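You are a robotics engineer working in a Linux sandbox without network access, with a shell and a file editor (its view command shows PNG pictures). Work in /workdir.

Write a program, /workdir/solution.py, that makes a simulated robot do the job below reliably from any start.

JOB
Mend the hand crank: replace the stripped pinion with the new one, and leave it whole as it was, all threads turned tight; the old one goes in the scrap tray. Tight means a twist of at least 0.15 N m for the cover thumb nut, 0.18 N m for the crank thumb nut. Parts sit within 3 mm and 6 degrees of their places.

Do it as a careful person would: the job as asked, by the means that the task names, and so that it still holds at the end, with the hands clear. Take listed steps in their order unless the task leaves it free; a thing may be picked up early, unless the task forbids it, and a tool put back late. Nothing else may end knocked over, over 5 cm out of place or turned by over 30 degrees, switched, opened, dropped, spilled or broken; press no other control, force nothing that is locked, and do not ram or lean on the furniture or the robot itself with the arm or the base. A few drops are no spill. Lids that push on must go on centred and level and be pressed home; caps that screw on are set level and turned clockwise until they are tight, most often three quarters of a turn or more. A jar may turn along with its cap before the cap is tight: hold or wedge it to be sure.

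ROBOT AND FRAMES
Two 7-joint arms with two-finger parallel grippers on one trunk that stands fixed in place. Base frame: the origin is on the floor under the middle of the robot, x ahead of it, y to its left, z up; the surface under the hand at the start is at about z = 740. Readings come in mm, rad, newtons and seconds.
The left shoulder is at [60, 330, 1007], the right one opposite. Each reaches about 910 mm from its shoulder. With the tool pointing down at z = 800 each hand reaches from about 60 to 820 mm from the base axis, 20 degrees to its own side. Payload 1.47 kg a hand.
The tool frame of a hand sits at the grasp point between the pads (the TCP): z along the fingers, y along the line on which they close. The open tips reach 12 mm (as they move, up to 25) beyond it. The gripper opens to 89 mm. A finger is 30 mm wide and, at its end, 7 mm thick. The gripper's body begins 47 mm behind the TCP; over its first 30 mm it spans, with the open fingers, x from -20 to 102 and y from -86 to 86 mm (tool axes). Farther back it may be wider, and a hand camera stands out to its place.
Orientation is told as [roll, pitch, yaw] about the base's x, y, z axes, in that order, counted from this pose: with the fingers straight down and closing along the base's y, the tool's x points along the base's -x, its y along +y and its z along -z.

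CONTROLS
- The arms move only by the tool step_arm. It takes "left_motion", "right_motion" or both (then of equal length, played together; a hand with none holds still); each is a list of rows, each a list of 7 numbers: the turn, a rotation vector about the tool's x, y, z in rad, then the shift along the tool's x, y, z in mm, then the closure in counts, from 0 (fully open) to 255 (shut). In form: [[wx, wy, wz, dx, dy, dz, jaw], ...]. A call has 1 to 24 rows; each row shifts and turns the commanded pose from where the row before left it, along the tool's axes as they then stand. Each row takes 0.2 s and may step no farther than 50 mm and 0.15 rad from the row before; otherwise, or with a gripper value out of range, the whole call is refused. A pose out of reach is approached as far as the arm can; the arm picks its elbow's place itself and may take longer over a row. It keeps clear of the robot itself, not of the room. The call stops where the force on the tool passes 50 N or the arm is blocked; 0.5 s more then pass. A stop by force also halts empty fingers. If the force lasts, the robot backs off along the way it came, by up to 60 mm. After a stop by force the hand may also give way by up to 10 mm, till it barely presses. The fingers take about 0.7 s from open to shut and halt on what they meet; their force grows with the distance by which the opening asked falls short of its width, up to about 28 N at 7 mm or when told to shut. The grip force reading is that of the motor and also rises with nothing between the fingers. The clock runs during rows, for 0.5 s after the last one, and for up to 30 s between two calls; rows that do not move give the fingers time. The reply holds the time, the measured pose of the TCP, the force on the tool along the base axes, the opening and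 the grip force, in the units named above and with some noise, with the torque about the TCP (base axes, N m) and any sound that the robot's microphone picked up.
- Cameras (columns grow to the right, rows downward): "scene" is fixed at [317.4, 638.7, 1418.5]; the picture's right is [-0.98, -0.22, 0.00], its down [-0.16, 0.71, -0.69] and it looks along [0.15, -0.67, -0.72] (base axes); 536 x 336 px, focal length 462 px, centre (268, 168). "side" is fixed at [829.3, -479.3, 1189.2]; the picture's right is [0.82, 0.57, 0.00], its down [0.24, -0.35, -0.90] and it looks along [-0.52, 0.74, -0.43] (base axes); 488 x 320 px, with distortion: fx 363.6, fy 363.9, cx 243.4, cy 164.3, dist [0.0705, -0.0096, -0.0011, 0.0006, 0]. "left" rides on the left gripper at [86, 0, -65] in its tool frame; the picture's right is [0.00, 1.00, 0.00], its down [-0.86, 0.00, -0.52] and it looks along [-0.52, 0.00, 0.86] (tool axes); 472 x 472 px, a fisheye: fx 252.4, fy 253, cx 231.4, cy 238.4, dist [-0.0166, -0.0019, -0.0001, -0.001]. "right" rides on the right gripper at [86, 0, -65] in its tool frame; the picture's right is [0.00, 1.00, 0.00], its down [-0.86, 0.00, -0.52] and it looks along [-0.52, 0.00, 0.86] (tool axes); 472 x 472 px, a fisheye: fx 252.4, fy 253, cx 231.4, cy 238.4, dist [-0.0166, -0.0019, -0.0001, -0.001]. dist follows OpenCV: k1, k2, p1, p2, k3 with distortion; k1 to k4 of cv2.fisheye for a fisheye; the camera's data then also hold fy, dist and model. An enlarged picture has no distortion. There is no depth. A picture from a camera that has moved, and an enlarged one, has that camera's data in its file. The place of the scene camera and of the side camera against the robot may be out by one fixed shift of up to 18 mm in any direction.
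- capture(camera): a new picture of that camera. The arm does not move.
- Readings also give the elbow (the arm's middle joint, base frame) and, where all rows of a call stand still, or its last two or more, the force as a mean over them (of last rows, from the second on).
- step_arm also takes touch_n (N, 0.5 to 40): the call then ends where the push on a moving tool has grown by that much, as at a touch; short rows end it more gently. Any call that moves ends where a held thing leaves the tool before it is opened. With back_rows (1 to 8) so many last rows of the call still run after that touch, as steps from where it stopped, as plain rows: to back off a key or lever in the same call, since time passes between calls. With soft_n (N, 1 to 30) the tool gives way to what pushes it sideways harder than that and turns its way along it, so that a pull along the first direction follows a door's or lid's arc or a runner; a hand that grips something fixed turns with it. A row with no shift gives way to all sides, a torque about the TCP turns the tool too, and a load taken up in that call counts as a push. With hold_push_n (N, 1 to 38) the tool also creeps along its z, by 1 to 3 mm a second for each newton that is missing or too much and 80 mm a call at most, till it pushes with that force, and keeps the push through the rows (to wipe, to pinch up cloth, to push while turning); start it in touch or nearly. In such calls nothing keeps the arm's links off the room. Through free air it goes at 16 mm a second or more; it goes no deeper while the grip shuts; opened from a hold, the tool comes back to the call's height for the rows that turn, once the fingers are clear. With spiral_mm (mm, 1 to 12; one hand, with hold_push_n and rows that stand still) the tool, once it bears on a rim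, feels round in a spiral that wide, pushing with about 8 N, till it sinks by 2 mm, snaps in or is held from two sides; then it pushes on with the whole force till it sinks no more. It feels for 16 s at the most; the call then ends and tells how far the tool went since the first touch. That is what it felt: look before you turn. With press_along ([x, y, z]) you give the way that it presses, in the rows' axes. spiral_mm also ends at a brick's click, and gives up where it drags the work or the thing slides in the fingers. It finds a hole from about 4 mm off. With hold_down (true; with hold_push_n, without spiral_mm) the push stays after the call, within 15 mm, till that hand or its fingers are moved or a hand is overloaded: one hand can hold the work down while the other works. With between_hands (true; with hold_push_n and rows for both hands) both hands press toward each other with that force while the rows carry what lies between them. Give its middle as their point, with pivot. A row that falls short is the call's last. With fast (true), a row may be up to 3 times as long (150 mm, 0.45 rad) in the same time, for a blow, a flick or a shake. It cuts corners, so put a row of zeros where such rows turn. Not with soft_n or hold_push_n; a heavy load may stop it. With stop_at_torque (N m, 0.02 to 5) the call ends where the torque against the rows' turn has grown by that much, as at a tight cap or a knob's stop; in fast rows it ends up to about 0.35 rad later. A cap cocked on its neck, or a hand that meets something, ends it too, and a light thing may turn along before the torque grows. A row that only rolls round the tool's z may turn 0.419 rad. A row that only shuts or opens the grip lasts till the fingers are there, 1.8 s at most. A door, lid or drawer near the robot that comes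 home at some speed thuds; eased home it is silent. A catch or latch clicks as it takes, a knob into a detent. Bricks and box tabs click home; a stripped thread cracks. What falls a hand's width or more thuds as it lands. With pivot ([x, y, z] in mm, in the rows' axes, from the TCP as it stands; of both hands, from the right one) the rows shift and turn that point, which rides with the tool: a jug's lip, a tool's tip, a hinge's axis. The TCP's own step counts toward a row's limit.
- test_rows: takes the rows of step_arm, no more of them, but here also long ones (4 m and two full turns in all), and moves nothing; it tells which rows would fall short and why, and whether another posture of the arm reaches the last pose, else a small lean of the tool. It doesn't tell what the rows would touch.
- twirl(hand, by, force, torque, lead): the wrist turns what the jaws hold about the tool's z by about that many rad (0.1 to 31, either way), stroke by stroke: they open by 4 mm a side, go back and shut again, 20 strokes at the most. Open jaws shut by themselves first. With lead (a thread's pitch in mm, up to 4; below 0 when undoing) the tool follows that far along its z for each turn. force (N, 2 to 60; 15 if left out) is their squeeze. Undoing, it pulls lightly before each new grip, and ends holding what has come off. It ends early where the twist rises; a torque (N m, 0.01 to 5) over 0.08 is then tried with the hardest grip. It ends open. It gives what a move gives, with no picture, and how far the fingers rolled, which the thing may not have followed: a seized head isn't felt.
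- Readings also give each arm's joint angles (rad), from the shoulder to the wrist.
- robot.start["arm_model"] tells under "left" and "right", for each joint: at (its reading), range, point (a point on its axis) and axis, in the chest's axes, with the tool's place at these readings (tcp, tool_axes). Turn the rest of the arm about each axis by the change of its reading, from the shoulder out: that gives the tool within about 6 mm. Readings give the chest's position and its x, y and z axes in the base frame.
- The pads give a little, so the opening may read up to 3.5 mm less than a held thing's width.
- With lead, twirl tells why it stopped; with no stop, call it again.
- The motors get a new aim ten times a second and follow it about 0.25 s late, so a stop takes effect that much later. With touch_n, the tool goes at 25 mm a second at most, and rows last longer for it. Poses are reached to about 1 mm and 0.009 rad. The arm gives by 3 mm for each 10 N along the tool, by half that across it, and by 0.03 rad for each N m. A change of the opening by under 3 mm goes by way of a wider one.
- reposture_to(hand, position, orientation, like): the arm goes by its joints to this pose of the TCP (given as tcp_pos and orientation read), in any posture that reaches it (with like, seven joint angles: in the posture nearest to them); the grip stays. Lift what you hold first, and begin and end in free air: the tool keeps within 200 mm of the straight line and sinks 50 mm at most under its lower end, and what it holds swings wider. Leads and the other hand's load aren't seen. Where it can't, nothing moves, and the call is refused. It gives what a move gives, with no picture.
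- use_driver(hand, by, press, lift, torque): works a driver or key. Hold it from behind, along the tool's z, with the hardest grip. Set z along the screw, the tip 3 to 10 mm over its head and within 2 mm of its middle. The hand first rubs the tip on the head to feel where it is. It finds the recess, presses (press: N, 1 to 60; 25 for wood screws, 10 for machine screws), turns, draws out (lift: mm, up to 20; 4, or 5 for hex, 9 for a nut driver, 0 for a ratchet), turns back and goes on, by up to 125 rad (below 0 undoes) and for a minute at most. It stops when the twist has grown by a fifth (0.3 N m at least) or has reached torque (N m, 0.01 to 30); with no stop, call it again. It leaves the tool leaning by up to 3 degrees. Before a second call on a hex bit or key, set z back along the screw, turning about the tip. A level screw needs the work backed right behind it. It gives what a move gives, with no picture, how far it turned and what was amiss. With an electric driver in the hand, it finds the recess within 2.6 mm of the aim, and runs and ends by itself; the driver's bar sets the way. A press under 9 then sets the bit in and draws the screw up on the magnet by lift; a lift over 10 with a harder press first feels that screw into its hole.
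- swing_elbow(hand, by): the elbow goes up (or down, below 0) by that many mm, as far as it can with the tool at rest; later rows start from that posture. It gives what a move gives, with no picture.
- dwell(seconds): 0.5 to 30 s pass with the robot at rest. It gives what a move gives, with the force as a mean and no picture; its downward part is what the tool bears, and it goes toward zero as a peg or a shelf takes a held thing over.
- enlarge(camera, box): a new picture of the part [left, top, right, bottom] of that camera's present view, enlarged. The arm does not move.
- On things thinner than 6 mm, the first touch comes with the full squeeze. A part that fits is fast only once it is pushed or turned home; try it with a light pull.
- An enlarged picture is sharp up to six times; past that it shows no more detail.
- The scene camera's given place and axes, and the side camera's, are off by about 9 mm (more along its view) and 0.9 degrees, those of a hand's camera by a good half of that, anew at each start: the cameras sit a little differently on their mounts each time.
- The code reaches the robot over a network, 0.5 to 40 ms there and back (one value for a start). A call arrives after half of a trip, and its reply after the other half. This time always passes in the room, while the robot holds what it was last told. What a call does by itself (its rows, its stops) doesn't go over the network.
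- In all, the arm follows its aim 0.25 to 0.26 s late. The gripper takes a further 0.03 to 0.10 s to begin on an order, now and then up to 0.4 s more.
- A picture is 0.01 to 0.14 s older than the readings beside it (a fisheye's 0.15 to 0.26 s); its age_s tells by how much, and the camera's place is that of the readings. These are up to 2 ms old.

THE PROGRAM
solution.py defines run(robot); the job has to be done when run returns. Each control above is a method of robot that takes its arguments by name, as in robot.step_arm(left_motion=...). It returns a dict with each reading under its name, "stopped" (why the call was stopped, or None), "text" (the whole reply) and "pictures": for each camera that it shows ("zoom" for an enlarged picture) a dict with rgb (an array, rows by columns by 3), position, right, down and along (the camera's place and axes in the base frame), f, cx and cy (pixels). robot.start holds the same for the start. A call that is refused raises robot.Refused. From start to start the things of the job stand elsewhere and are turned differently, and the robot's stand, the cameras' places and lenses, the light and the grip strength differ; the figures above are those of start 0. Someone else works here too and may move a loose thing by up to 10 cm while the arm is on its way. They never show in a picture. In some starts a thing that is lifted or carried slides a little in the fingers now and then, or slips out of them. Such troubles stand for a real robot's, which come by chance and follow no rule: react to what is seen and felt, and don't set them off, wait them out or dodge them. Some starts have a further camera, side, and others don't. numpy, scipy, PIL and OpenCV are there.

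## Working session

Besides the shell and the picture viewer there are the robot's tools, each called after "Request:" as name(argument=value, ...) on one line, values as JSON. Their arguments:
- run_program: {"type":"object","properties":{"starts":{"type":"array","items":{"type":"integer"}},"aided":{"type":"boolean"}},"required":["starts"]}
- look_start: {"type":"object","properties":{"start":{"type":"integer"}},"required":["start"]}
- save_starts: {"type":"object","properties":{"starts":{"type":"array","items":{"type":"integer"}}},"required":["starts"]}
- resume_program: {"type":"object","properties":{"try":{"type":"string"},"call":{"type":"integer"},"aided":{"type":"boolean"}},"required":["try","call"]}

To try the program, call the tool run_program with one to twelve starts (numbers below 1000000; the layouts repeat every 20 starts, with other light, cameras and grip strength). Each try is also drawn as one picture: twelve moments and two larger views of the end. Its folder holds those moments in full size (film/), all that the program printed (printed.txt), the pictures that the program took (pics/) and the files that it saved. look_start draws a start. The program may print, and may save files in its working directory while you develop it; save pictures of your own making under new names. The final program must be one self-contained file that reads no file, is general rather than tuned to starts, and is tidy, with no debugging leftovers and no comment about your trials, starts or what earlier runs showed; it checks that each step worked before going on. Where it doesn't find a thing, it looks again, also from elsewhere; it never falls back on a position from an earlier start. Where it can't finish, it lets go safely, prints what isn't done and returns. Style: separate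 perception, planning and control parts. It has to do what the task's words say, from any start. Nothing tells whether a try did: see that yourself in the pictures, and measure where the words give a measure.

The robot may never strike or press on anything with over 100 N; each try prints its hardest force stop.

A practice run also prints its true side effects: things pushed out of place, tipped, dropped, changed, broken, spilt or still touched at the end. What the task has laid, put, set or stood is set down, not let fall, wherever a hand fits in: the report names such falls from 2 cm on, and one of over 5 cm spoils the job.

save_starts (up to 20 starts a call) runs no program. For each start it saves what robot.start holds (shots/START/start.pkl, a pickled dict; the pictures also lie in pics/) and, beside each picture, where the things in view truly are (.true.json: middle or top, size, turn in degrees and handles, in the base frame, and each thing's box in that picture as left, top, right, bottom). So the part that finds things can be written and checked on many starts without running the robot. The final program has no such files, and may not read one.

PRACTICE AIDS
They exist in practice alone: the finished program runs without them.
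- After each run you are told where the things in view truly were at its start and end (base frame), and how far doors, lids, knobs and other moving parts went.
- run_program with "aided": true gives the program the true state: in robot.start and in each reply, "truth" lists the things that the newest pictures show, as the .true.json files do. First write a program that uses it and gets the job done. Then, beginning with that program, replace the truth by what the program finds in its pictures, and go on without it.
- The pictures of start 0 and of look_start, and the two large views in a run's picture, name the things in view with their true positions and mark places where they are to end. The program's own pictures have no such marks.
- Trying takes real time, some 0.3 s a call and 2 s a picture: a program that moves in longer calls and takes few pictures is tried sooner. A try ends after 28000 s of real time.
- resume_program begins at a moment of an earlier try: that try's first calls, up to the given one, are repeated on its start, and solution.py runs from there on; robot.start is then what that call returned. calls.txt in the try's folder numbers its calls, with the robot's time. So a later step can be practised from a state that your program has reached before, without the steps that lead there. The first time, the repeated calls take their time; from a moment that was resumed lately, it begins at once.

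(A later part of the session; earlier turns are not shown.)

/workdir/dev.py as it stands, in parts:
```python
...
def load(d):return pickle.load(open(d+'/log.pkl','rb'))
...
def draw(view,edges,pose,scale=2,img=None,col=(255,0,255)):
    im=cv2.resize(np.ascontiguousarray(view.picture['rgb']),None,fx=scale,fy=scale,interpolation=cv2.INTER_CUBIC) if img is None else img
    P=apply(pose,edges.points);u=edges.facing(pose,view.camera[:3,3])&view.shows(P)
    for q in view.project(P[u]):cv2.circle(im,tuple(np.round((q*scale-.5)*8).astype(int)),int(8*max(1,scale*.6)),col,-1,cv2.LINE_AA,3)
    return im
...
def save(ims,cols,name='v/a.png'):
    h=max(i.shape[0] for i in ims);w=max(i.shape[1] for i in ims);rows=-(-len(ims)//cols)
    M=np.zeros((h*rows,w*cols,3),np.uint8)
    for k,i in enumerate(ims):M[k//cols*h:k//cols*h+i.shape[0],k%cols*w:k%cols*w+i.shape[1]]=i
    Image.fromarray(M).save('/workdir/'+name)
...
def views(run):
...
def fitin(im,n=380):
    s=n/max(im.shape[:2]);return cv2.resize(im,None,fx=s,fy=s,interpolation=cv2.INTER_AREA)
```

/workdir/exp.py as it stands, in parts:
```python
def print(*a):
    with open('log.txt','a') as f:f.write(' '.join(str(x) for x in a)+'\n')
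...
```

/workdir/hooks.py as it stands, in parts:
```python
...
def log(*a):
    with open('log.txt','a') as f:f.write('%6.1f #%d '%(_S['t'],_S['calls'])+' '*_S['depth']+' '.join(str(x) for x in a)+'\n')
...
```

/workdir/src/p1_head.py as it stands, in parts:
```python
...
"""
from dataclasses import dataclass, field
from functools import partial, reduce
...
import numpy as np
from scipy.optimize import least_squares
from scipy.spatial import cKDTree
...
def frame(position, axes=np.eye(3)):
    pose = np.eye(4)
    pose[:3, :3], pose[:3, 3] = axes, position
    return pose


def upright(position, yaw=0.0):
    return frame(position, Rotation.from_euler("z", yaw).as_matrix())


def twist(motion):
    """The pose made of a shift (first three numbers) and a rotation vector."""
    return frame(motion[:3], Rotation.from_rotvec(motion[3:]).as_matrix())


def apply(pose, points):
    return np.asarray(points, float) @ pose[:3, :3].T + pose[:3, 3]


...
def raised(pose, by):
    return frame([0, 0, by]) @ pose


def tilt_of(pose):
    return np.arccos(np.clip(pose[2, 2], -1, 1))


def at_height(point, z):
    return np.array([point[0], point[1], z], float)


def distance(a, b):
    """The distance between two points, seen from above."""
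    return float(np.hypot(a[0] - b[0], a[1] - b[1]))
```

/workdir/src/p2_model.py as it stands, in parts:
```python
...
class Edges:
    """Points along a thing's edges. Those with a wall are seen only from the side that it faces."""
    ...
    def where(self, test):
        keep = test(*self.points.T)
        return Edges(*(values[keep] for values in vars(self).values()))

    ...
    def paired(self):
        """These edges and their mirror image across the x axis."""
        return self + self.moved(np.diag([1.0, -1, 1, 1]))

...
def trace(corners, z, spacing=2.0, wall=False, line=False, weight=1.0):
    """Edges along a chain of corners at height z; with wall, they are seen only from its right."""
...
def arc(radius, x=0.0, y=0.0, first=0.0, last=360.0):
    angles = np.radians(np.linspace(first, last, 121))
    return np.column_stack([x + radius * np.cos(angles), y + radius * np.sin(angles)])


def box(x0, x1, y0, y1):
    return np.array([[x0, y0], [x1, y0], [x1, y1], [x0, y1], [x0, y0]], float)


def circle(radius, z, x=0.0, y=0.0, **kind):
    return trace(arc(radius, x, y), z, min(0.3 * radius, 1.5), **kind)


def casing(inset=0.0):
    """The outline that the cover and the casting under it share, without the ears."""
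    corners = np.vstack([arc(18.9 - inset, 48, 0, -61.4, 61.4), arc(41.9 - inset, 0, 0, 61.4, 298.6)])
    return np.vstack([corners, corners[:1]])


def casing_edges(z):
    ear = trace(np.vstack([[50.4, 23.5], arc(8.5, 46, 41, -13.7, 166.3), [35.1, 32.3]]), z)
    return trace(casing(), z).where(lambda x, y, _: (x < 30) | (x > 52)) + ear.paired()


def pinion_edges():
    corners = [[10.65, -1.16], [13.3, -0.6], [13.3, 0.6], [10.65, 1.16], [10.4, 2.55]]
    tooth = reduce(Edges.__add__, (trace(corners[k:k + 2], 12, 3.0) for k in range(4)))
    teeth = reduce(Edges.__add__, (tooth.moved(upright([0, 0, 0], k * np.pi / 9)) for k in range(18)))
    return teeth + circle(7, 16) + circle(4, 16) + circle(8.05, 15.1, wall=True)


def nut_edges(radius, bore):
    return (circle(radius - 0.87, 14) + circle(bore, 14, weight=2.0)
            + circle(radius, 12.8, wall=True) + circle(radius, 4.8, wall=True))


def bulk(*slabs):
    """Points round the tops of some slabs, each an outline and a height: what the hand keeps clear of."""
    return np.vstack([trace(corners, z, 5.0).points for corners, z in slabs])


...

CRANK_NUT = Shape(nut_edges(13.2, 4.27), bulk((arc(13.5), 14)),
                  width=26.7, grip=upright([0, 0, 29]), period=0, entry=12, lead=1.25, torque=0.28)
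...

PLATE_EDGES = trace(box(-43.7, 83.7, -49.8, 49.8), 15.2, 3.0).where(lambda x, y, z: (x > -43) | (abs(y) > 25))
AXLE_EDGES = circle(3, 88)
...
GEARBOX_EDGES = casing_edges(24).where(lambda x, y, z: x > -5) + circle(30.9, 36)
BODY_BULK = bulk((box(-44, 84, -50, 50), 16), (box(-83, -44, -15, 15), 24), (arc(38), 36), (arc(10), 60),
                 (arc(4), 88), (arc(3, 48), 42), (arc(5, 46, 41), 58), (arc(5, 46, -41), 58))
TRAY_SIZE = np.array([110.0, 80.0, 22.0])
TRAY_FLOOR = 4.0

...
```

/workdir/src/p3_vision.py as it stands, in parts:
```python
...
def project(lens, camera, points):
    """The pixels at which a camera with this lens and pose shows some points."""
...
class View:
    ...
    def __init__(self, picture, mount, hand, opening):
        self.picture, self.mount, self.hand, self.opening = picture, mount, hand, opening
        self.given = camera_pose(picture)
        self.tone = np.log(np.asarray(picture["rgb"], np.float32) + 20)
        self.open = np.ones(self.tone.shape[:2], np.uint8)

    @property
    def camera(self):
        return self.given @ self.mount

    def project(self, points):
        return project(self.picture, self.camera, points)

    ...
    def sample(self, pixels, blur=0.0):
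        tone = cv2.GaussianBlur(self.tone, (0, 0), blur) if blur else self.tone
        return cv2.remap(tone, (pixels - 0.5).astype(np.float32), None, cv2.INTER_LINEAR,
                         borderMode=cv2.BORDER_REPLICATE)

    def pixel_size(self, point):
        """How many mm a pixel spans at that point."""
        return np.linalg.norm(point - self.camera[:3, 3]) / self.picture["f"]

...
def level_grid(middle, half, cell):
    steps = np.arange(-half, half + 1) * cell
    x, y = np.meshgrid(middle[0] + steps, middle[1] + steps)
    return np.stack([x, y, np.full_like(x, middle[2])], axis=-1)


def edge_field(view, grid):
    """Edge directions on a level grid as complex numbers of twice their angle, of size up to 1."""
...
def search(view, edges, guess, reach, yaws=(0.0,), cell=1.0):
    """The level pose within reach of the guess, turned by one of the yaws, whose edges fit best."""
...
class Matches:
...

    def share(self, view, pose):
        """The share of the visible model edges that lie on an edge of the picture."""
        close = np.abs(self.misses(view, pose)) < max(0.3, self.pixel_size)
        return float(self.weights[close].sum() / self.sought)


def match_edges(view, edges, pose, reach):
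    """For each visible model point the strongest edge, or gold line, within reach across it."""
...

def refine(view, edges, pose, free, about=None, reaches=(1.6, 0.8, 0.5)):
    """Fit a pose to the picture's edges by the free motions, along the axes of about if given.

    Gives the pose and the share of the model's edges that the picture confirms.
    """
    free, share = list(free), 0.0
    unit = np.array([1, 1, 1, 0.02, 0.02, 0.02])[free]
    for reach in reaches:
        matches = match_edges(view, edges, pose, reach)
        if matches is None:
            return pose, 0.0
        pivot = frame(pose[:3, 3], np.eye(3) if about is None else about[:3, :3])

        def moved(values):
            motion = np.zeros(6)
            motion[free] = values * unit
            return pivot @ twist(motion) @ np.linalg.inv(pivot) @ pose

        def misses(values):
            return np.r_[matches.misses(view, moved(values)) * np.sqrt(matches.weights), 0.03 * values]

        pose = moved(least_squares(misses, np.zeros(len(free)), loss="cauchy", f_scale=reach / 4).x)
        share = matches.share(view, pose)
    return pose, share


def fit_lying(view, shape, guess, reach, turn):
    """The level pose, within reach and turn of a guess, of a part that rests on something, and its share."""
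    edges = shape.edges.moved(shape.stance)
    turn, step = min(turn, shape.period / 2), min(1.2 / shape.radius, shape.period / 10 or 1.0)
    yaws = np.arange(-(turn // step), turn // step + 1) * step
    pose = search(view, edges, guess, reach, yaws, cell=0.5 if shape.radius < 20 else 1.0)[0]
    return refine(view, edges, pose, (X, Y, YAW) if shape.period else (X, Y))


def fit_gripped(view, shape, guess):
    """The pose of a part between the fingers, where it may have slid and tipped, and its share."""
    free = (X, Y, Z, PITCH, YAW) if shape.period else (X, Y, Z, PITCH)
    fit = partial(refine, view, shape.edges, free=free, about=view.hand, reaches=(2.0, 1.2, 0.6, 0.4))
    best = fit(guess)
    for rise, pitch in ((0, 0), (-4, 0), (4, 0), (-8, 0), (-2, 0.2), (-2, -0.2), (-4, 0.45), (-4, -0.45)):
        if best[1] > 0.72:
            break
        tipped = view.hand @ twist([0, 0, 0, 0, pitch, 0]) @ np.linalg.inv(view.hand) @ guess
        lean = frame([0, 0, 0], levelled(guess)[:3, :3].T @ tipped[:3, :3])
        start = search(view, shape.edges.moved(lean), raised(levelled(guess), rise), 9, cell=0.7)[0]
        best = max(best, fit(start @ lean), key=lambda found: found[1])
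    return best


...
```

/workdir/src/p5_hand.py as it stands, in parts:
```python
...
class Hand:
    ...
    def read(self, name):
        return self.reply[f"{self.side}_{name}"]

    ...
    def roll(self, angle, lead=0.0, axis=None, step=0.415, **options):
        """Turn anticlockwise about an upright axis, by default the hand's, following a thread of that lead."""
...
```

View /workdir/v/a.png

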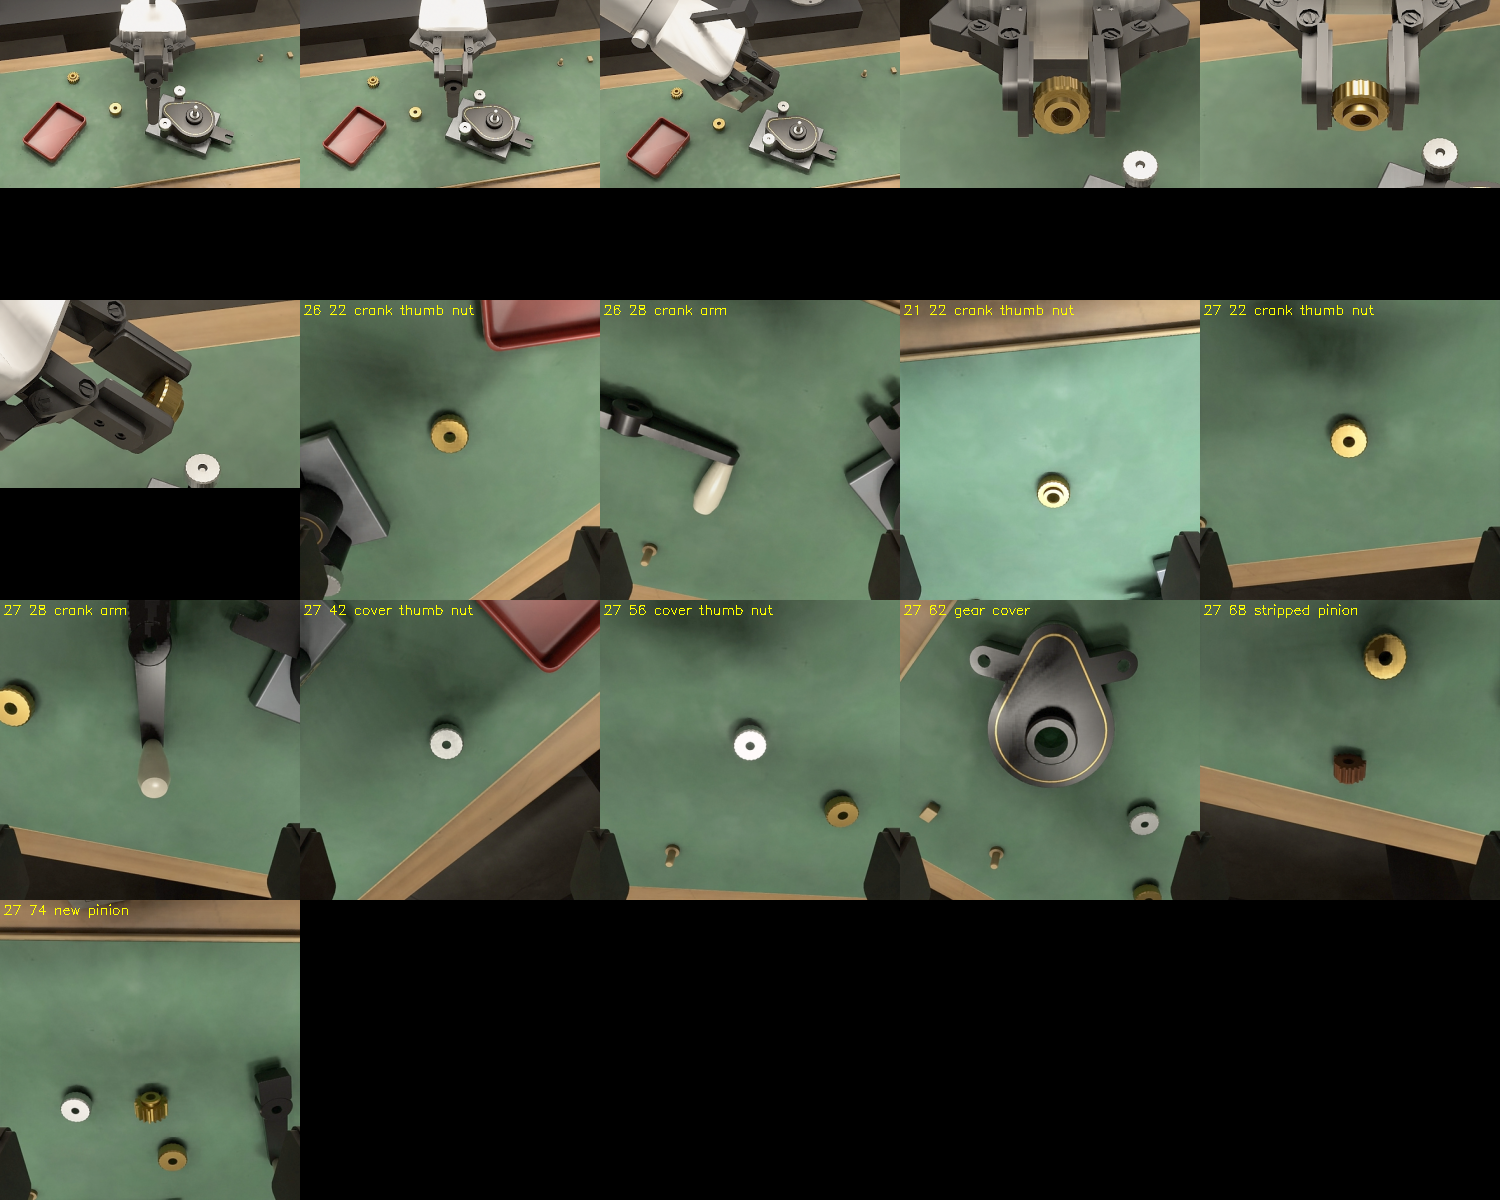

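```bash
cd /workdir; cat > t8.py <<'EOF'
import re,sys
for s in sys.argv[1:]:
    out=[];cur=None
    for l in open('runs/%s/log.txt'%s):
        if '=====' in l:cur=[];out.append(cur)
        m=re.search(r' \. l .* j \[([^\]]*)\]',l)
        if m and cur is not None:cur.append([float(x) for x in m.group(1).split()])
    print(s,' '.join('%d:%.1f..%.1f>%.1f'%(i,min(j[2] for j in c),max(j[2] for j in c),c[-1][2]) for i,c in enumerate(out) if c))
EOF
python3 t8.py 019_start21 019_start25 019_start26 019_start27 019_start28 019_start24; grep -n "" runs/024_start21/log.txt | sed -n '/drop\|set_opening/p' | head -3; sed 's/  */ /g' runs/024_start21/log.txt | grep " \. l" | tail -32 | head -24 | sed 's/F \[.*w //' | cut -c1-150; python3 - <<'EOF'
import pickle,numpy as np
np.set_printoptions(precision=3,suppress=True)
s=pickle.load(open('/workdir/shots/0/start.pkl','rb'));m=s['arm_model']['left']
print(m)
EOF
```

```text
019_start21 0:-0.1..0.7>-0.1 1:-0.1..0.4>0.3 2:-0.1..0.3>-0.1 3:-0.1..0.4>0.1 4:0.1..0.9>0.6 5:0.3..0.9>0.3 6:0.3..1.1>1.1 7:1.0..2.3>2.1 8:1.3..2.4>2.2 9:1.4..2.3>1.6 10:0.7..2.2>0.9 11:0.1..0.9>0.6 12:-0.0..0.6>0.4 13:0.1..0.1>0.1
019_start25 0:-0.0..0.4>0.3 1:-0.4..0.3>-0.3 2:-0.4..-0.2>-0.3 3:-1.1..-0.1>-0.9 4:-0.9..-0.1>-0.8 5:-1.8..-0.7>-1.6 6:-1.9..-0.9>-1.7 7:-2.1..-1.7>-1.8 8:-1.9..-1.4>-1.8 9:-2.3..-1.3>-1.3 10:-1.5..-1.1>-1.3 11:-1.5..-1.1>-1.4
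019_start26 0:-0.0..0.4>0.1 1:-0.4..0.2>-0.3 2:-0.5..-0.3>-0.5 3:-1.2..-0.2>-0.9 4:-1.0..-0.2>-0.6 5:-0.8..-0.5>-0.5 6:-0.7..-0.3>-0.3 7:-0.6..-0.3>-0.6 8:-0.7..-0.4>-0.6 9:-1.3..-0.4>-1.0 10:-2.1..-0.5>-0.9 11:-1.0..-0.8>-0.8 12:-1.1..-0.2>-0.7 13:-0.7..-0.5>-0.5
019_start27 0:-0.1..0.7>0.7 1:-0.3..0.7>-0.3 2:-0.3..0.1>0.1 3:-0.7..0.3>0.2 4:-0.9..0.3>-0.8 5:-0.8..-0.1>-0.2 6:-0.1..0.2>0.2 7:-0.1..0.2>-0.1 8:-0.2..-0.1>-0.1 9:-0.7..0.3>-0.3 10:-0.6..0.4>-0.2 11:-0.1..-0.1>-0.1 12:-0.6..0.4>-0.3 13:-0.3..0.1>0.1
019_start28 0:-0.2..0.5>-0.2 1:-0.2..0.2>-0.1 2:-0.7..-0.0>-0.6 3:-1.2..-0.3>-0.9 4:-1.0..0.4>0.4 5:-0.1..0.4>0.1 6:-0.1..0.5>0.5 7:-0.4..0.5>0.3 8:0.1..0.3>0.2 9:-0.1..0.4>0.1 10:0.0..0.3>0.2 11:-0.2..0.2>0.1 12:-0.1..0.4>0.3
019_start24 0:-0.1..0.8>0.8 1:-0.2..0.7>-0.2 2:-0.2..0.3>0.2 3:0.1..0.5>0.5
 141.4 #98 . l rows13 {'fast': False} [344.2, 103.3, 864.0] [0.001, 0.0, -0.134] 35.1 j [ 0.75 -0.2 -0.07 -2.58] 
 143.3 #101 . l rows1 {'touch_n': 4.0} [344.3, 103.3, 864.0] [0.001, -0.002, -0.133] 35.1 j [ 0.75 -0.2 -0.07 -2.58] 
 144.4 #102 . l rows1 [344.2, 102.8, 864.2] [0.002, -0.002, -0.135] 26.8 j [ 0.75 -0.19 -0.07 -2.58] 
 147.5 #103 . l rows13 {'fast': True} [345.0, 102.7, 865.6] [-0.003, 0.002, -1.213] 26.8 j [ 0.24 -0.21 0.43 2.5 ] 
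 149.9 #104 . l rows9 {'touch_n': 4} [344.8, 103.0, 872.9] [-0.004, 0.002, -1.216] 26.8 j [ 0.25 -0.23 0.42 2.49] 
 150.8 #105 . l rows1 [344.2, 102.2, 883.4] [-0.004, 0.002, -1.216] 26.8 j [ 0.25 -0.26 0.42 2.49] 
 154.6 #106 . l rows15 [503.9, 242.2, 953.3] [-0.004, 0.002, 3.054] 26.8 j [ 0.19 -0.04 0. 0.11] 
 158.3 #107 . l rows10 [481.0, 245.1, 847.5] [0.009, 1.318, 3.063] 26.8 j [ 0.87 0.87 -0.5 0.51] 
 159.5 #108 . l rows1 [480.7, 244.4, 847.8] [0.007, 1.321, 3.054] 88.8 j [ 0.87 0.87 -0.5 0.52] 
 160.8 #109 . l rows4 [479.2, 243.1, 966.7] [0.005, 1.319, 3.053] 88.8 j [ 1.06 0.13 -0.7 0.07] 
 164.3 #110 . l rows10 [479.8, 243.7, 968.0] [0.0, 0.0, 3.047] 88.8 j [ 2.56 -0.67 -1.88 -2.48] 
 166.2 #111 . l rows3 [419.4, 249.1, 900.2] [0.0, 0.0, 3.047] 88.8 j [ 2.37 -0.55 -1.82 -2.41] 
 169.2 #114 . l rows3 [529.0, 239.5, 899.6] [0.0, 0.002, 3.047] 88.8 j [ 2.72 -0.86 -2.02 -2.48] 
 172.6 #117 . l rows9 [505.4, 244.6, 898.8] [0.0, 0.005, -2.03] 88.8 j [ 2.71 -0.7 -2.15 -1.34] 
 179.0 #120 . l rows24 [504.4, 238.3, 898.8] [0.002, 0.002, 1.295] 88.8 j [ 2.74 -0.7 -2.18 1.98] 
 180.5 #121 . l rows4 [503.7, 236.8, 898.8] [-0.004, 0.0, 1.846] 88.8 j [ 2.75 -0.69 -2.18 2.53] 
 182.3 #124 . l rows1 [504.2, 237.1, 901.8] [-0.004, 0.0, 1.845] 88.8 j [ 2.74 -0.69 -2.18 2.53] 
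 184.6 #125 . l rows5 [334.5, 137.4, 902.2] [0.0, -0.002, 1.847] 88.8 j [ 2.74 -0.28 -1.96 2.8 ] 
 185.3 #126 . l rows1 [335.0, 139.3, 894.7] [0.0, -0.002, 1.847] 88.8 j [ 2.74 -0.29 -1.96 2.81] 
 188.0 #129 . l rows1 [334.8, 139.4, 894.8] [0.0, -0.002, 1.847] 36.3 j [ 2.74 -0.29 -1.96 2.81] 
 188.9 #130 . l rows2 [346.2, 90.7, 865.2] [0.002, -0.003, 1.847] 36.3 j [ 3.03 -0.48 -2.09 3.05] 
 190.1 #131 . l rows3 {'touch_n': 4.0} [347.9, 91.1, 849.2] [0.0, -0.002, 1.847] 36.3 j [ 3.05 -0.51 -2.12 3.07] 
 191.4 #132 . l rows3 {'touch_n': 4.0} [349.1, 92.5, 842.0] [0.007, 0.004, 1.847] 36.3 j [ 3.05 -0.52 -2.12 3.07] 
 193.6 #135 . l rows1 [347.9, 92.4, 841.6] [0.008, 0.004, 1.847] 26.1 j [ 3.05 -0.52 -2.12 3.07] 
{'at': [1.16553, -0.71681, -0.64874, 2.16054, -0.40788, 1.5872, -2.50175], 'range': [[-3.05433, 3.05433], [-2.02458, 2.05949], [-3.05433, 3.05433], [-0.05236, 3.15905], [-3.05433, 3.05433], [-1.65806, 3.10669], [-3.05433, 3.05433]], 'point': [[60.0, 330.0, 0.0], [60.0, 330.0, 0.0], [-15.9, 506.9, 220.9], [25.7, 490.4, 248.4], [318.0, 311.4, 324.9], [318.0, 311.4, 324.9], [378.9, 266.1, 227.9]], 'axis': [[0.0, 0.0, -1.0], [0.919, 0.3942, 0.0], [0.259, -0.6038, -0.7539], [0.5527, 0.7328, -0.397], [-0.8024, 0.5966, -0.0158], [0.5967, 0.8025, -0.0003], [0.0007, -0.0001, 1.0]], 'slides': [False, False, False, False, False, False, False], 'tcp': [378.8, 266.1, 78.1], 'tool_axes': [[-1.0, -0.0005, 0.0007], [-0.0005, 1.0, 0.0001], [-0.0007, 0.0001, -1.0]]}
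```

```bash
cd /workdir; python3 - <<'EOF'
import json,glob,numpy as np
for s in range(20):
    T={}
    for f in glob.glob('shots/%d/**/*.true.json'%s,recursive=True):
        for t in json.load(open(f))['things']:
            T.setdefault(t['name'],set()).add(tuple((t.get('centre') or t.get('top'))[:2]))
    d=lambda n:[int(np.hypot(p[0]-60,p[1]-330)) for p in T.get(n,[])]
    print(s,'mat',list(T.get('hand crank board',['']))[0],'nuts',d('cover thumb nut'),'pin',d('new pinion'),'tray',d('scrap tray'),end=' | ' if s%2==0 else '\n')
EOF
ls shots/0 shots/0/pics; python3 -c "
import json
for t in json.load(open('/workdir/shots/0/pics/000_scene.true.json'))['things']:print(t['name'],t.get('size'),end='; ')"
```

```text
0 mat (425.0, 90.0) nuts [417, 476] pin [507] tray [607] | 1 mat (425.0, 90.0) nuts [382, 424] pin [568] tray [534]
2 mat (425.0, 90.0) nuts [405, 488] pin [419] tray [599] | 3 mat (425.0, 190.0) nuts [376, 454] pin [485] tray [447]
4 mat (575.0, 140.0) nuts [622, 686] pin [705] tray [588] | 5 mat (475.0, 140.0) nuts [466, 546] pin [538] tray [400]
6 mat (475.0, 140.0) nuts [439, 520] pin [480] tray [601] | 7 mat (575.0, 240.0) nuts [651, 572] pin [639] tray [585]
8 mat (462.0, 190.0) nuts [461, 386] pin [523] tray [543] | 9 mat (525.0, 190.0) nuts [373, 448] pin [564] tray [625]
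10 mat (425.0, 90.0) nuts [457, 435] pin [456] tray [611] | 11 mat (575.0, 190.0) nuts [585, 508] pin [649] tray [618]
12 mat (575.0, 140.0) nuts [578, 658] pin [548] tray [584] | 13 mat (475.0, 40.0) nuts [531, 503] pin [652] tray [637]
14 mat (475.0, 40.0) nuts [450, 503] pin [542] tray [546] | 15 mat (425.0, 190.0) nuts [458, 375] pin [382] tray [522]
16 mat (525.0, 140.0) nuts [484, 527] pin [431] tray [643] | 17 mat (475.0, 190.0) nuts [558, 481] pin [367] tray [540]
18 mat (425.0, 140.0) nuts [459, 397] pin [508] tray [548] | 19 mat (575.0, 40.0) nuts [592, 661] pin [567] tray [693]
shots/0:
pics
start.pkl

shots/0/pics:
000_left.json
000_left.png
000_left.true.json
000_right.json
000_right.png
000_right.true.json
000_scene.json
000_scene.png
000_scene.true.json
000_side.json
000_side.png
000_side.true.json
hand crank body [168.0, 100.0, 88.0]; new pinion [24.0, 24.0, 16.0]; gear cover [109.0, 99.0, 34.0]; crank arm [114.0, 26.0, 63.0]; cover thumb nut [25.0, 25.0, 14.0]; cover thumb nut [25.0, 25.0, 14.0]; crank thumb nut [27.0, 27.0, 14.0]; scrap [104.0, 74.0]; scrap tray [110.0, 80.0, 22.0]; hand crank board [800.0, 310.0, 31.0]; hand crank leaflet [420.0, 193.0, 265.0]; 
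```

```bash
cd /workdir; cp -r src src_v1; python3 - <<'EOF'
s=open('src/p2_model.py').read()
a=s.index('def bulk(*slabs)');b=s.index('STUDS = ')
s=s[:a]+'''class Solid:
    """A thing made of upright slabs, less some hollows; each is an outline and two heights."""

    def __init__(self, slabs, hollows=()):
        corners = np.vstack([outline for outline, _, _ in slabs])
        self.low = np.floor(np.r_[corners.min(axis=0), 0]) - 2
        high = np.r_[corners.max(axis=0), max(top for _, _, top in slabs)] + 3
        filled = np.zeros((high - self.low).astype(int)[::-1], np.uint8)
        for fill, (outline, bottom, top) in [(1, slab) for slab in slabs] + [(0, hollow) for hollow in hollows]:
            for layer in filled[bottom + 2:top + 2]:
                cv2.fillPoly(layer, [np.round((outline - self.low[:2] - 0.5) * 16).astype(np.int32)], fill, shift=4)
        self.core = binary_erosion(filled).T
        self.walls = [(trace(outline, bottom, wall=True), top - bottom) for outline, bottom, top in slabs]
        self.rims = reduce(Edges.__add__, (self._rim(outline, z, side) for outline, *heights in (*slabs, *hollows)
                                           for z, side in zip(heights, (-1, 1))))
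        surface = np.argwhere((filled.T > 0) & ~self.core) + self.low + 0.5
        self.skin = surface[np.unique(surface // 5, axis=0, return_index=True)[1]]
        self.skin = np.vstack([self.skin, self.rims.points[::2]])
        self.middle = (self.skin.min(axis=0) + self.skin.max(axis=0)) / 2
        self.radius = np.hypot(*self.skin[:, :2].T).max()

    def _rim(self, outline, z, side):
        rim = trace(outline, z, wall=True)
        sharp = ~self.contains(rim.points - 3.5 * rim.walls + [0, 0, 2 * side])
        return replace(rim, walls=0 * rim.walls).where(lambda *_: sharp)

    def contains(self, points):
        cells = np.clip(points - self.low, 0, np.array(self.core.shape) - 1).astype(int)
        return self.core[cells[..., 0], cells[..., 1], cells[..., 2]]

    def hides(self, points, eye):
        sight = eye - points
        sight /= np.linalg.norm(sight, axis=1, keepdims=True)
        return self.contains(points + np.geomspace(1, 100, 28)[:, None, None] * sight).any(axis=0)

    def contour(self, eye):
        """The rims and the outline that an eye at this point sees."""
        edges = self.rims
        for wall, height in self.walls:
            facing = ((eye - wall.points) * wall.walls).sum(axis=1) > 0
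            turning = facing != np.roll(facing, 1)
            for foot in (wall.points + np.roll(wall.points, 1, axis=0))[turning] / 2:
                edges += trace([[0, 0], [height, 0]], 0).moved(twist([*foot, 0, -np.pi / 2, 0]))
        return edges.where(lambda *_: ~self.hides(edges.points, eye))


def nut_solid(radius, collar, bore):
    return Solid([(arc(radius), 4, 14), (arc(collar), 0, 4)], [(arc(bore), 0, 14)])


def ears(bottom, top):
    return [(np.vstack([EAR, EAR[:1]]), bottom, top), (np.vstack([EAR, EAR[:1]])[::-1] * [1, -1], bottom, top)]


def across(centre, width, step=180.0, first=0.0):
    """Level grips through a point of a part, every so many degrees: their frames (closing along y) and width."""
    return [(upright(centre, np.radians(angle)), width) for angle in np.arange(first, first + 360, step)]


@dataclass(eq=False)
class Shape:
    """A kind of part. Its origin is at the foot of its bore, and x points from the axle to the pinion."""
    edges: Edges  # the exact ones, seen from above
    solid: Solid
    grips: list  # for taking it however it lies
    grip: np.ndarray  # the hand's pose for working with it
    width: float  # between the fingers, in that grip
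    period: float  # the turn after which it fits again, 0 if it is round
    entry: float  # how far over its seat it begins to slide on
    lead: float = 0.0  # of its thread
    torque: float = 0.0  # at which it is tight
    stance: np.ndarray = field(default_factory=lambda: np.eye(4))  # how it rests on the mat

    @property
    def small(self):
        return self.solid.radius < 20


'''+s[b:]
s=s.replace('''def casing_edges(z):
    ear = trace(np.vstack([[50.4, 23.5], arc(8.5, 46, 41, -13.7, 166.3), [35.1, 32.3]]), z)
    return trace(casing(), z).where(lambda x, y, _: (x < 30) | (x > 52)) + ear.paired()''','''EAR = np.vstack([[50.4, 23.5], arc(8.5, 46, 41, -13.7, 166.3), [35.1, 32.3]])


def casing_edges(z):
    return trace(casing(), z).where(lambda x, y, _: (x < 30) | (x > 52)) + trace(EAR, z).paired()''')
a=s.index('CRANK_NUT = ');b=s.index('PLATE_EDGES')
s=s[:a]+'''CRANK_NUT = Shape(nut_edges(13.2, 4.27), nut_solid(13.2, 7.6, 4.3), across([0, 0, 9], 26.7, 15),
                  grip=upright([0, 0, 28]), width=26.7, period=0, entry=12, lead=1.25, torque=0.18)
COVER_NUT = Shape(nut_edges(12.21, 3.28), nut_solid(12.2, 6.8, 3.3), across([0, 0, 9], 24.7, 15),
                  grip=upright([0, 0, 28]), width=24.7, period=0, entry=11, lead=1.0, torque=0.15)
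PINION = Shape(pinion_edges(), Solid([(arc(12.6), 0, 12), (arc(8), 12, 16)], [(arc(4), 0, 16)]),
               across([0, 0, 6], 23.8, 15),
               grip=upright([5, 0, 28]), width=23.8, period=np.pi / 9, entry=16)
COVER = Shape(trace(casing(5.45), 23.3, line=True, weight=2.0) + casing_edges(23)
              + circle(3.5, 23, 46, 41).paired() + circle(10.75, 34),
              Solid([(casing(), 0, 23), (arc(17), 23, 34), *ears(19, 23)],
                    [(casing(3), 0, 20), (arc(10.75), 20, 34), (arc(3.5, 46, 41), 19, 23), (arc(3.5, 46, -41), 19, 23)]),
              across([0, 0, 29], 34.0, 15) + across([0, 0, 12], 83.8)
              + across([46, 41, 21], 17.0, first=76.3) + across([46, -41, 21], 17.0, first=-76.3),
              grip=upright([0, 0, 49.5]), width=34.0, period=2 * np.pi, entry=36)
CRANK_ARM = Shape(trace([[11, -11.9], [31.9, -11.9], [31.9, 11.9], [11, 11.9]], 16, 1.5)
                  + trace([[31.9, -10], [31.9, 10]], 5, 1.5, wall=True) + circle(12, 16) + circle(4.25, 16)
                  + trace([[-14, 9.56], [-60, 8.3]], 12).paired() + circle(8, 61.2, -71.9)
                  + trace(arc(6.24, -71.9, 0, -80, 80), 12.8, 1.0, wall=True),
                  Solid([(arc(13), 0, 16), (box(6, 32, -12.6, 12.6), 4, 16),
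                         (np.vstack([[-6, -10.2], [-6, 10.2], arc(8.4, -72, 0, 90, 270), [-6, -10.2]]), 4, 12),
                         *((arc(radius, -72), bottom, top) for radius, bottom, top in
                           ((6.8, 12, 20), (8, 20, 28), (9.2, 28, 36), (10, 36, 54), (8.8, 54, 62)))],
                        [(arc(4.25), 0, 16)]),
                  across([12, 0, 9], 26.0) + across([-30, 0, 8], 19.0) + across([-72, 0, 44], 20.0, 15),
                  grip=upright([12, 0, 28]), width=26.0, period=2 * np.pi, entry=28,
                  stance=twist([0, 0, 0.8, 0, -0.075, 0]))

'''+s[b:]
a=s.index('BODY_BULK');b=s.index('TRAY_FLOOR')
s=s[:a]+'''BODY = Solid([(box(-44, 84, -50, 50), 0, 16), (box(-83, -40, -15, 15), 16, 24), (casing(), 16, 24), *ears(16, 24),
              (arc(37), 26, 36), (arc(9.5), 24, 60), (arc(4), 60, 88), (arc(7, 48), 24, 26), (arc(3.5, 48), 26, 42),
              *((arc(radius, 46, y), 24, top) for radius, top in ((4.5, 43), (3, 58)) for y in (41, -41))])
TRAY = Solid([(box(-55, 55, -40, 40), 0, 22)], [(box(-52, 52, -37, 37), 4, 22)])
TRAY_SIZE = np.array([110.0, 80.0, 22.0])
'''+s[b:]
open('src/p2_model.py','w').write(s)
s=open('src/p1_head.py').read()
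s=s.replace("import dataclass, field","import dataclass, field, replace").replace("from scipy.optimize","from scipy.ndimage import binary_erosion\nfrom scipy.optimize")
open('src/p1_head.py','w').write(s)

s=open('src/p3_vision.py').read()
s=s.replace('''        self.tone = np.log(np.asarray(picture["rgb"], np.float32) + 20)
        self.open = np.ones(self.tone.shape[:2], np.uint8)
''','''        self.tones = {0: np.log(np.asarray(picture["rgb"], np.float32) + 20)}
        self.open = np.ones(self.tones[0].shape[:2], np.uint8)
''')
s=s.replace('''        tone = cv2.GaussianBlur(self.tone, (0, 0), blur) if blur else self.tone
        return cv2.remap(tone, (pixels''','''        blur = round(blur, 1)
        if blur not in self.tones:
            self.tones[blur] = cv2.GaussianBlur(self.tones[0], (0, 0), blur)
        return cv2.remap(self.tones[blur], (pixels''')
s=s.replace('''    def share(self, view, pose):
        """The share of the visible model edges that lie on an edge of the picture."""
        close = np.abs(self.misses(view, pose)) < max(0.3, self.pixel_size)''','''    def share(self, view, pose, tolerance=0.3):
        """The share of the visible model edges that lie on an edge of the picture."""
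        close = np.abs(self.misses(view, pose)) < max(tolerance, self.pixel_size)''')
a=s.index('def refine(');b=s.index('def fit_lying')
s=s[:a]+'''def adjust(found, pose, free, pivot, reach):
    """The pose, moved by the free motions about a pivot, that best fits some views and their matches."""
    free = list(free)
    unit = np.array([1, 1, 1, 0.02, 0.02, 0.02])[free]

    def moved(values):
        motion = np.zeros(6)
        motion[free] = values * unit
        return pivot @ twist(motion) @ np.linalg.inv(pivot) @ pose

    def misses(values):
        trial = moved(values)
        return np.concatenate([m.misses(view, trial) * np.sqrt(m.weights) for view, m in found] + [0.03 * values])

    return moved(least_squares(misses, np.zeros(len(free)), loss="cauchy", f_scale=reach / 4, max_nfev=25).x)


def refine(view, edges, pose, free, axes=np.eye(3), reaches=(1.6, 0.8, 0.5)):
    """Fit a pose to the picture's edges by the free motions along some axes.

    Gives the pose and the share of the model's edges that the picture confirms.
    """
    for reach in reaches:
        matches = match_edges(view, edges, pose, reach)
        if matches is None:
            return pose, 0.0
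        pose = adjust([(view, matches)], pose, free, frame(pose[:3, 3], axes), reach)
    return pose, matches.share(view, pose)


'''+s[b:]
s=s.replace("about=view.hand,","axes=view.hand[:3, :3],").replace("min(1.2 / shape.radius,","min(1.2 / shape.solid.radius,").replace("0.5 if shape.radius < 20 else 1.0","0.5 if shape.small else 1.0")
open('src/p3_vision.py','w').write(s)
s=open('src/p4_plan.py').read()
open('src/p4_plan.py','w').write(s)
EOF
cat > tum.py <<'EOF'

def edge_volume(views, corner, shape, cell):
    """For each of eight level directions, how well the views agree on such an edge in each cell of a box."""
    half = max(shape[1:]) // 2
    volume = np.zeros((shape[0], 2 * half + 1, 2 * half + 1), complex)
    for level, layer in enumerate(volume):
        grid = level_grid(corner + np.array([half, half, level]) * cell, half, cell)
        layer += np.mean([edge_field(view, grid) for view in views], axis=0)
    return np.array([100 * -(volume * np.exp(-2j * k * np.pi / 8)).real for k in range(8)], np.int16)


def leans(shape):
    """Ways in which a part can lean, each with the turns about the vertical that look different."""
    for tilt in np.radians(np.arange(0, 181, 18)):
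        around = int(20 * np.sin(tilt)) + 1
        for spin in [0.0] if shape.small else np.arange(around) * 2 * np.pi / around:
            count = around if shape.small else 48
            yield Rotation.from_euler("zy", [spin, tilt]).as_matrix(), np.arange(count) * 2 * np.pi / count


def search_tumbled(views, shape, place, reach, rise, count=30):
    """Likely poses of a part that lies anyhow within reach of a place on the mat, up to some rise above it."""
    solid, cell = shape.solid, 2.0 if shape.small else 3.0
    margin = int(np.linalg.norm(solid.skin - solid.middle, axis=1).max() / cell) + 2
    span, levels = int(reach / cell), int(rise / cell) + 2
    width = 2 * (span + margin) + 1
    corner = place - np.array([span + margin, span + margin, 1]) * cell
    volume = edge_volume(views, corner, (levels + 2 * margin, width, width), cell)
    found = []
    for axes, yaws in leans(shape):
        lean = frame(-axes @ solid.middle, axes)
        lean = raised(lean, -apply(lean, solid.skin)[:, 2].min())
        edges = solid.contour(apply(np.linalg.inv(lean), [0, 0, 300])).moved(lean)
        edges = edges.where(lambda *_: np.abs(edges.tangents[:, 2]) < 0.8)
        thin = slice(None, None, len(edges.points) // 70 + 1)
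        for yaw in yaws:
            turned = edges.moved(upright([0, 0, 0], yaw))
            cells = np.round(turned.points[thin] / cell).astype(int) + [margin, margin, 0]
            directions = np.round(np.arctan2(*turned.tangents[thin, 1::-1].T) * 8 / np.pi).astype(int) % 8
            score = np.zeros((levels, 2 * span + 1, 2 * span + 1), np.int16)
            for k, (x, y, z) in zip(directions, np.maximum(cells, 0)):
                score += volume[k, z:z + levels, y:y + 2 * span + 1, x:x + 2 * span + 1]
            z, y, x = np.unravel_index(score.argmax(), score.shape)
            found.append((score[z, y, x] / len(cells), upright(corner + np.array([x + margin, y + margin, z]) * cell, yaw) @ lean))
    found.sort(key=lambda entry: -entry[0])
    return found[:count]


def fit_tumbled(views, solid, pose):
    """Fit a solid's pose to some views. Gives it and the share of the solid's contour that they confirm."""
    for reach in (5.0, 3.0, 2.0, 1.2):
        found = [(view, match_edges(view, solid.contour(apply(np.linalg.inv(pose), view.camera[:3, 3])), pose, reach))
                 for view in views]
        found = [(view, matches) for view, matches in found if matches]
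        if len(found) < 2:
            return pose, 0.0
        pose = adjust(found, pose, range(6), frame(apply(pose, solid.middle)), reach)
    return pose, float(np.mean([matches.share(view, pose, 0.7) for view, matches in found]))
EOF
cat > t7.py <<'EOF'
import time
exec(open('/workdir/dev.py').read());exec(open('/workdir/tum.py').read())
SH={'crank thumb nut':CRANK_NUT,'cover thumb nut':COVER_NUT,'crank arm':CRANK_ARM,'gear cover':COVER,'stripped pinion':PINION,'new pinion':PINION}
ims=[]
for r in('024_start26','024_start21','024_start27'):
    V=views(r);ids=[i for i,v in V.items() if v.tag=='drop']
    for k in range(0,len(ids),4):
        vs=[V[i] for i in ids[k:k+4]];name=vs[0].d['stack'][0][5:];sh=SH[name];fl=vs[0].d['floor']
        cam=vs[0].camera[:3,3];t=min((t for v in vs for t in v.d['truth'] if t['name']==name),key=lambda t:distance(t['centre'],cam))
        t0=time.time();F=search_tumbled(vs,sh,at_height(np.array(t['centre'])+[9,-7,0],fl),35,6,12);t1=time.time()
        R=[fit_tumbled(vs,sh.solid,p) for _,p in F];t2=time.time()
        o=np.argsort([-s for _,s in R]);p=R[o[0]][0]
        print(r[-2:],name,t['centre'],t.get('tilt'),'->',apply(p,sh.solid.middle).round(1),'low %.1f'%(apply(p,sh.solid.skin)[:,2].min()-fl),'%.1f %.1f s'%(t1-t0,t2-t1),' '.join('%d:%.0f/%.0f/%.2f'%(i,F[i][0],np.degrees(tilt_of(R[i][0])),R[i][1]) for i in o[[0,1,2,4,7]]))
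        v=vs[1];im=draw(v,sh.solid.contour(apply(np.linalg.inv(p),v.camera[:3,3])),p,scale=1);c=v.project(apply(p,sh.solid.middle)).astype(int);h=int((25 if sh.small else 72)/v.pixel_size(p[:3,3]))
        ims.append(fitin(im[max(c[1]-h,0):c[1]+h,max(c[0]-h,0):c[0]+h],300))
save(ims,5)
EOF
python3 t7.py
```

```text
26 crank thumb nut [463.0, 43.0, 759.0] 0 -> [462.9  43.6 759. ] low -0.4 0.7 4.1 s 11:62/4/0.81 4:65/4/0.81 8:64/3/0.80 5:65/2/0.79 9:63/3/0.78
26 crank arm [487.0, 398.0, 765.0] 87 -> [490.4 399.3 759.2] low -9.8 9.9 9.0 s 3:45/101/0.59 1:47/83/0.49 7:44/72/0.34 10:43/89/0.32 6:44/87/0.27
21 crank thumb nut [469.0, 244.0, 759.0] 180 -> [468.8 243.8 754.1] low -5.6 0.8 5.4 s 1:59/5/0.71 4:58/6/0.71 11:56/179/0.71 2:59/4/0.70 6:58/178/0.69
27 crank thumb nut [543.0, 347.0, 759.0] 0 -> [542.2 346.6 758.1] low -1.7 0.7 5.9 s 10:66/6/0.77 0:69/5/0.77 1:69/3/0.77 5:67/3/0.76 6:66/4/0.75
27 crank arm [580.0, 260.0, 782.0] 4 -> [580.8 260.9 781.8] low -0.7 11.8 7.1 s 5:31/3/0.69 0:38/4/0.69 6:31/3/0.67 10:30/4/0.65 3:32/2/0.55
27 cover thumb nut [479.0, 83.0, 759.0] 0 -> [478.3  83.7 757.8] low -1.8 0.6 4.4 s 10:61/5/0.81 6:64/3/0.80 9:62/5/0.79 4:65/2/0.78 1:67/1/0.78
27 cover thumb nut [600.0, 428.0, 759.0] 0 -> [599.8 428.1 758.7] low -0.6 0.6 4.2 s 2:68/1/0.84 6:65/3/0.83 8:64/3/0.83 10:63/0/0.82 11:63/1/0.81
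27 gear cover [617.0, 551.0, 769.0] 0 -> [616.3 551.3 769.2] low 0.1 10.8 7.9 s 1:43/0/0.68 0:45/0/0.67 9:38/172/0.35 4:39/162/0.34 6:38/165/0.34
27 stripped pinion [459.0, 345.0, 764.0] 90 -> [459.3 344.4 764.1] low -0.7 0.7 4.7 s 0:54/90/0.77 8:48/169/0.63 11:48/173/0.61 10:48/173/0.60 6:49/173/0.57
27 new pinion [605.0, 367.0, 764.0] 90 -> [603.9 364.4 762.8] low -2.5 0.6 4.8 s 1:38/110/0.60 4:37/106/0.60 8:36/71/0.56 2:37/139/0.55 10:35/140/0.54
```

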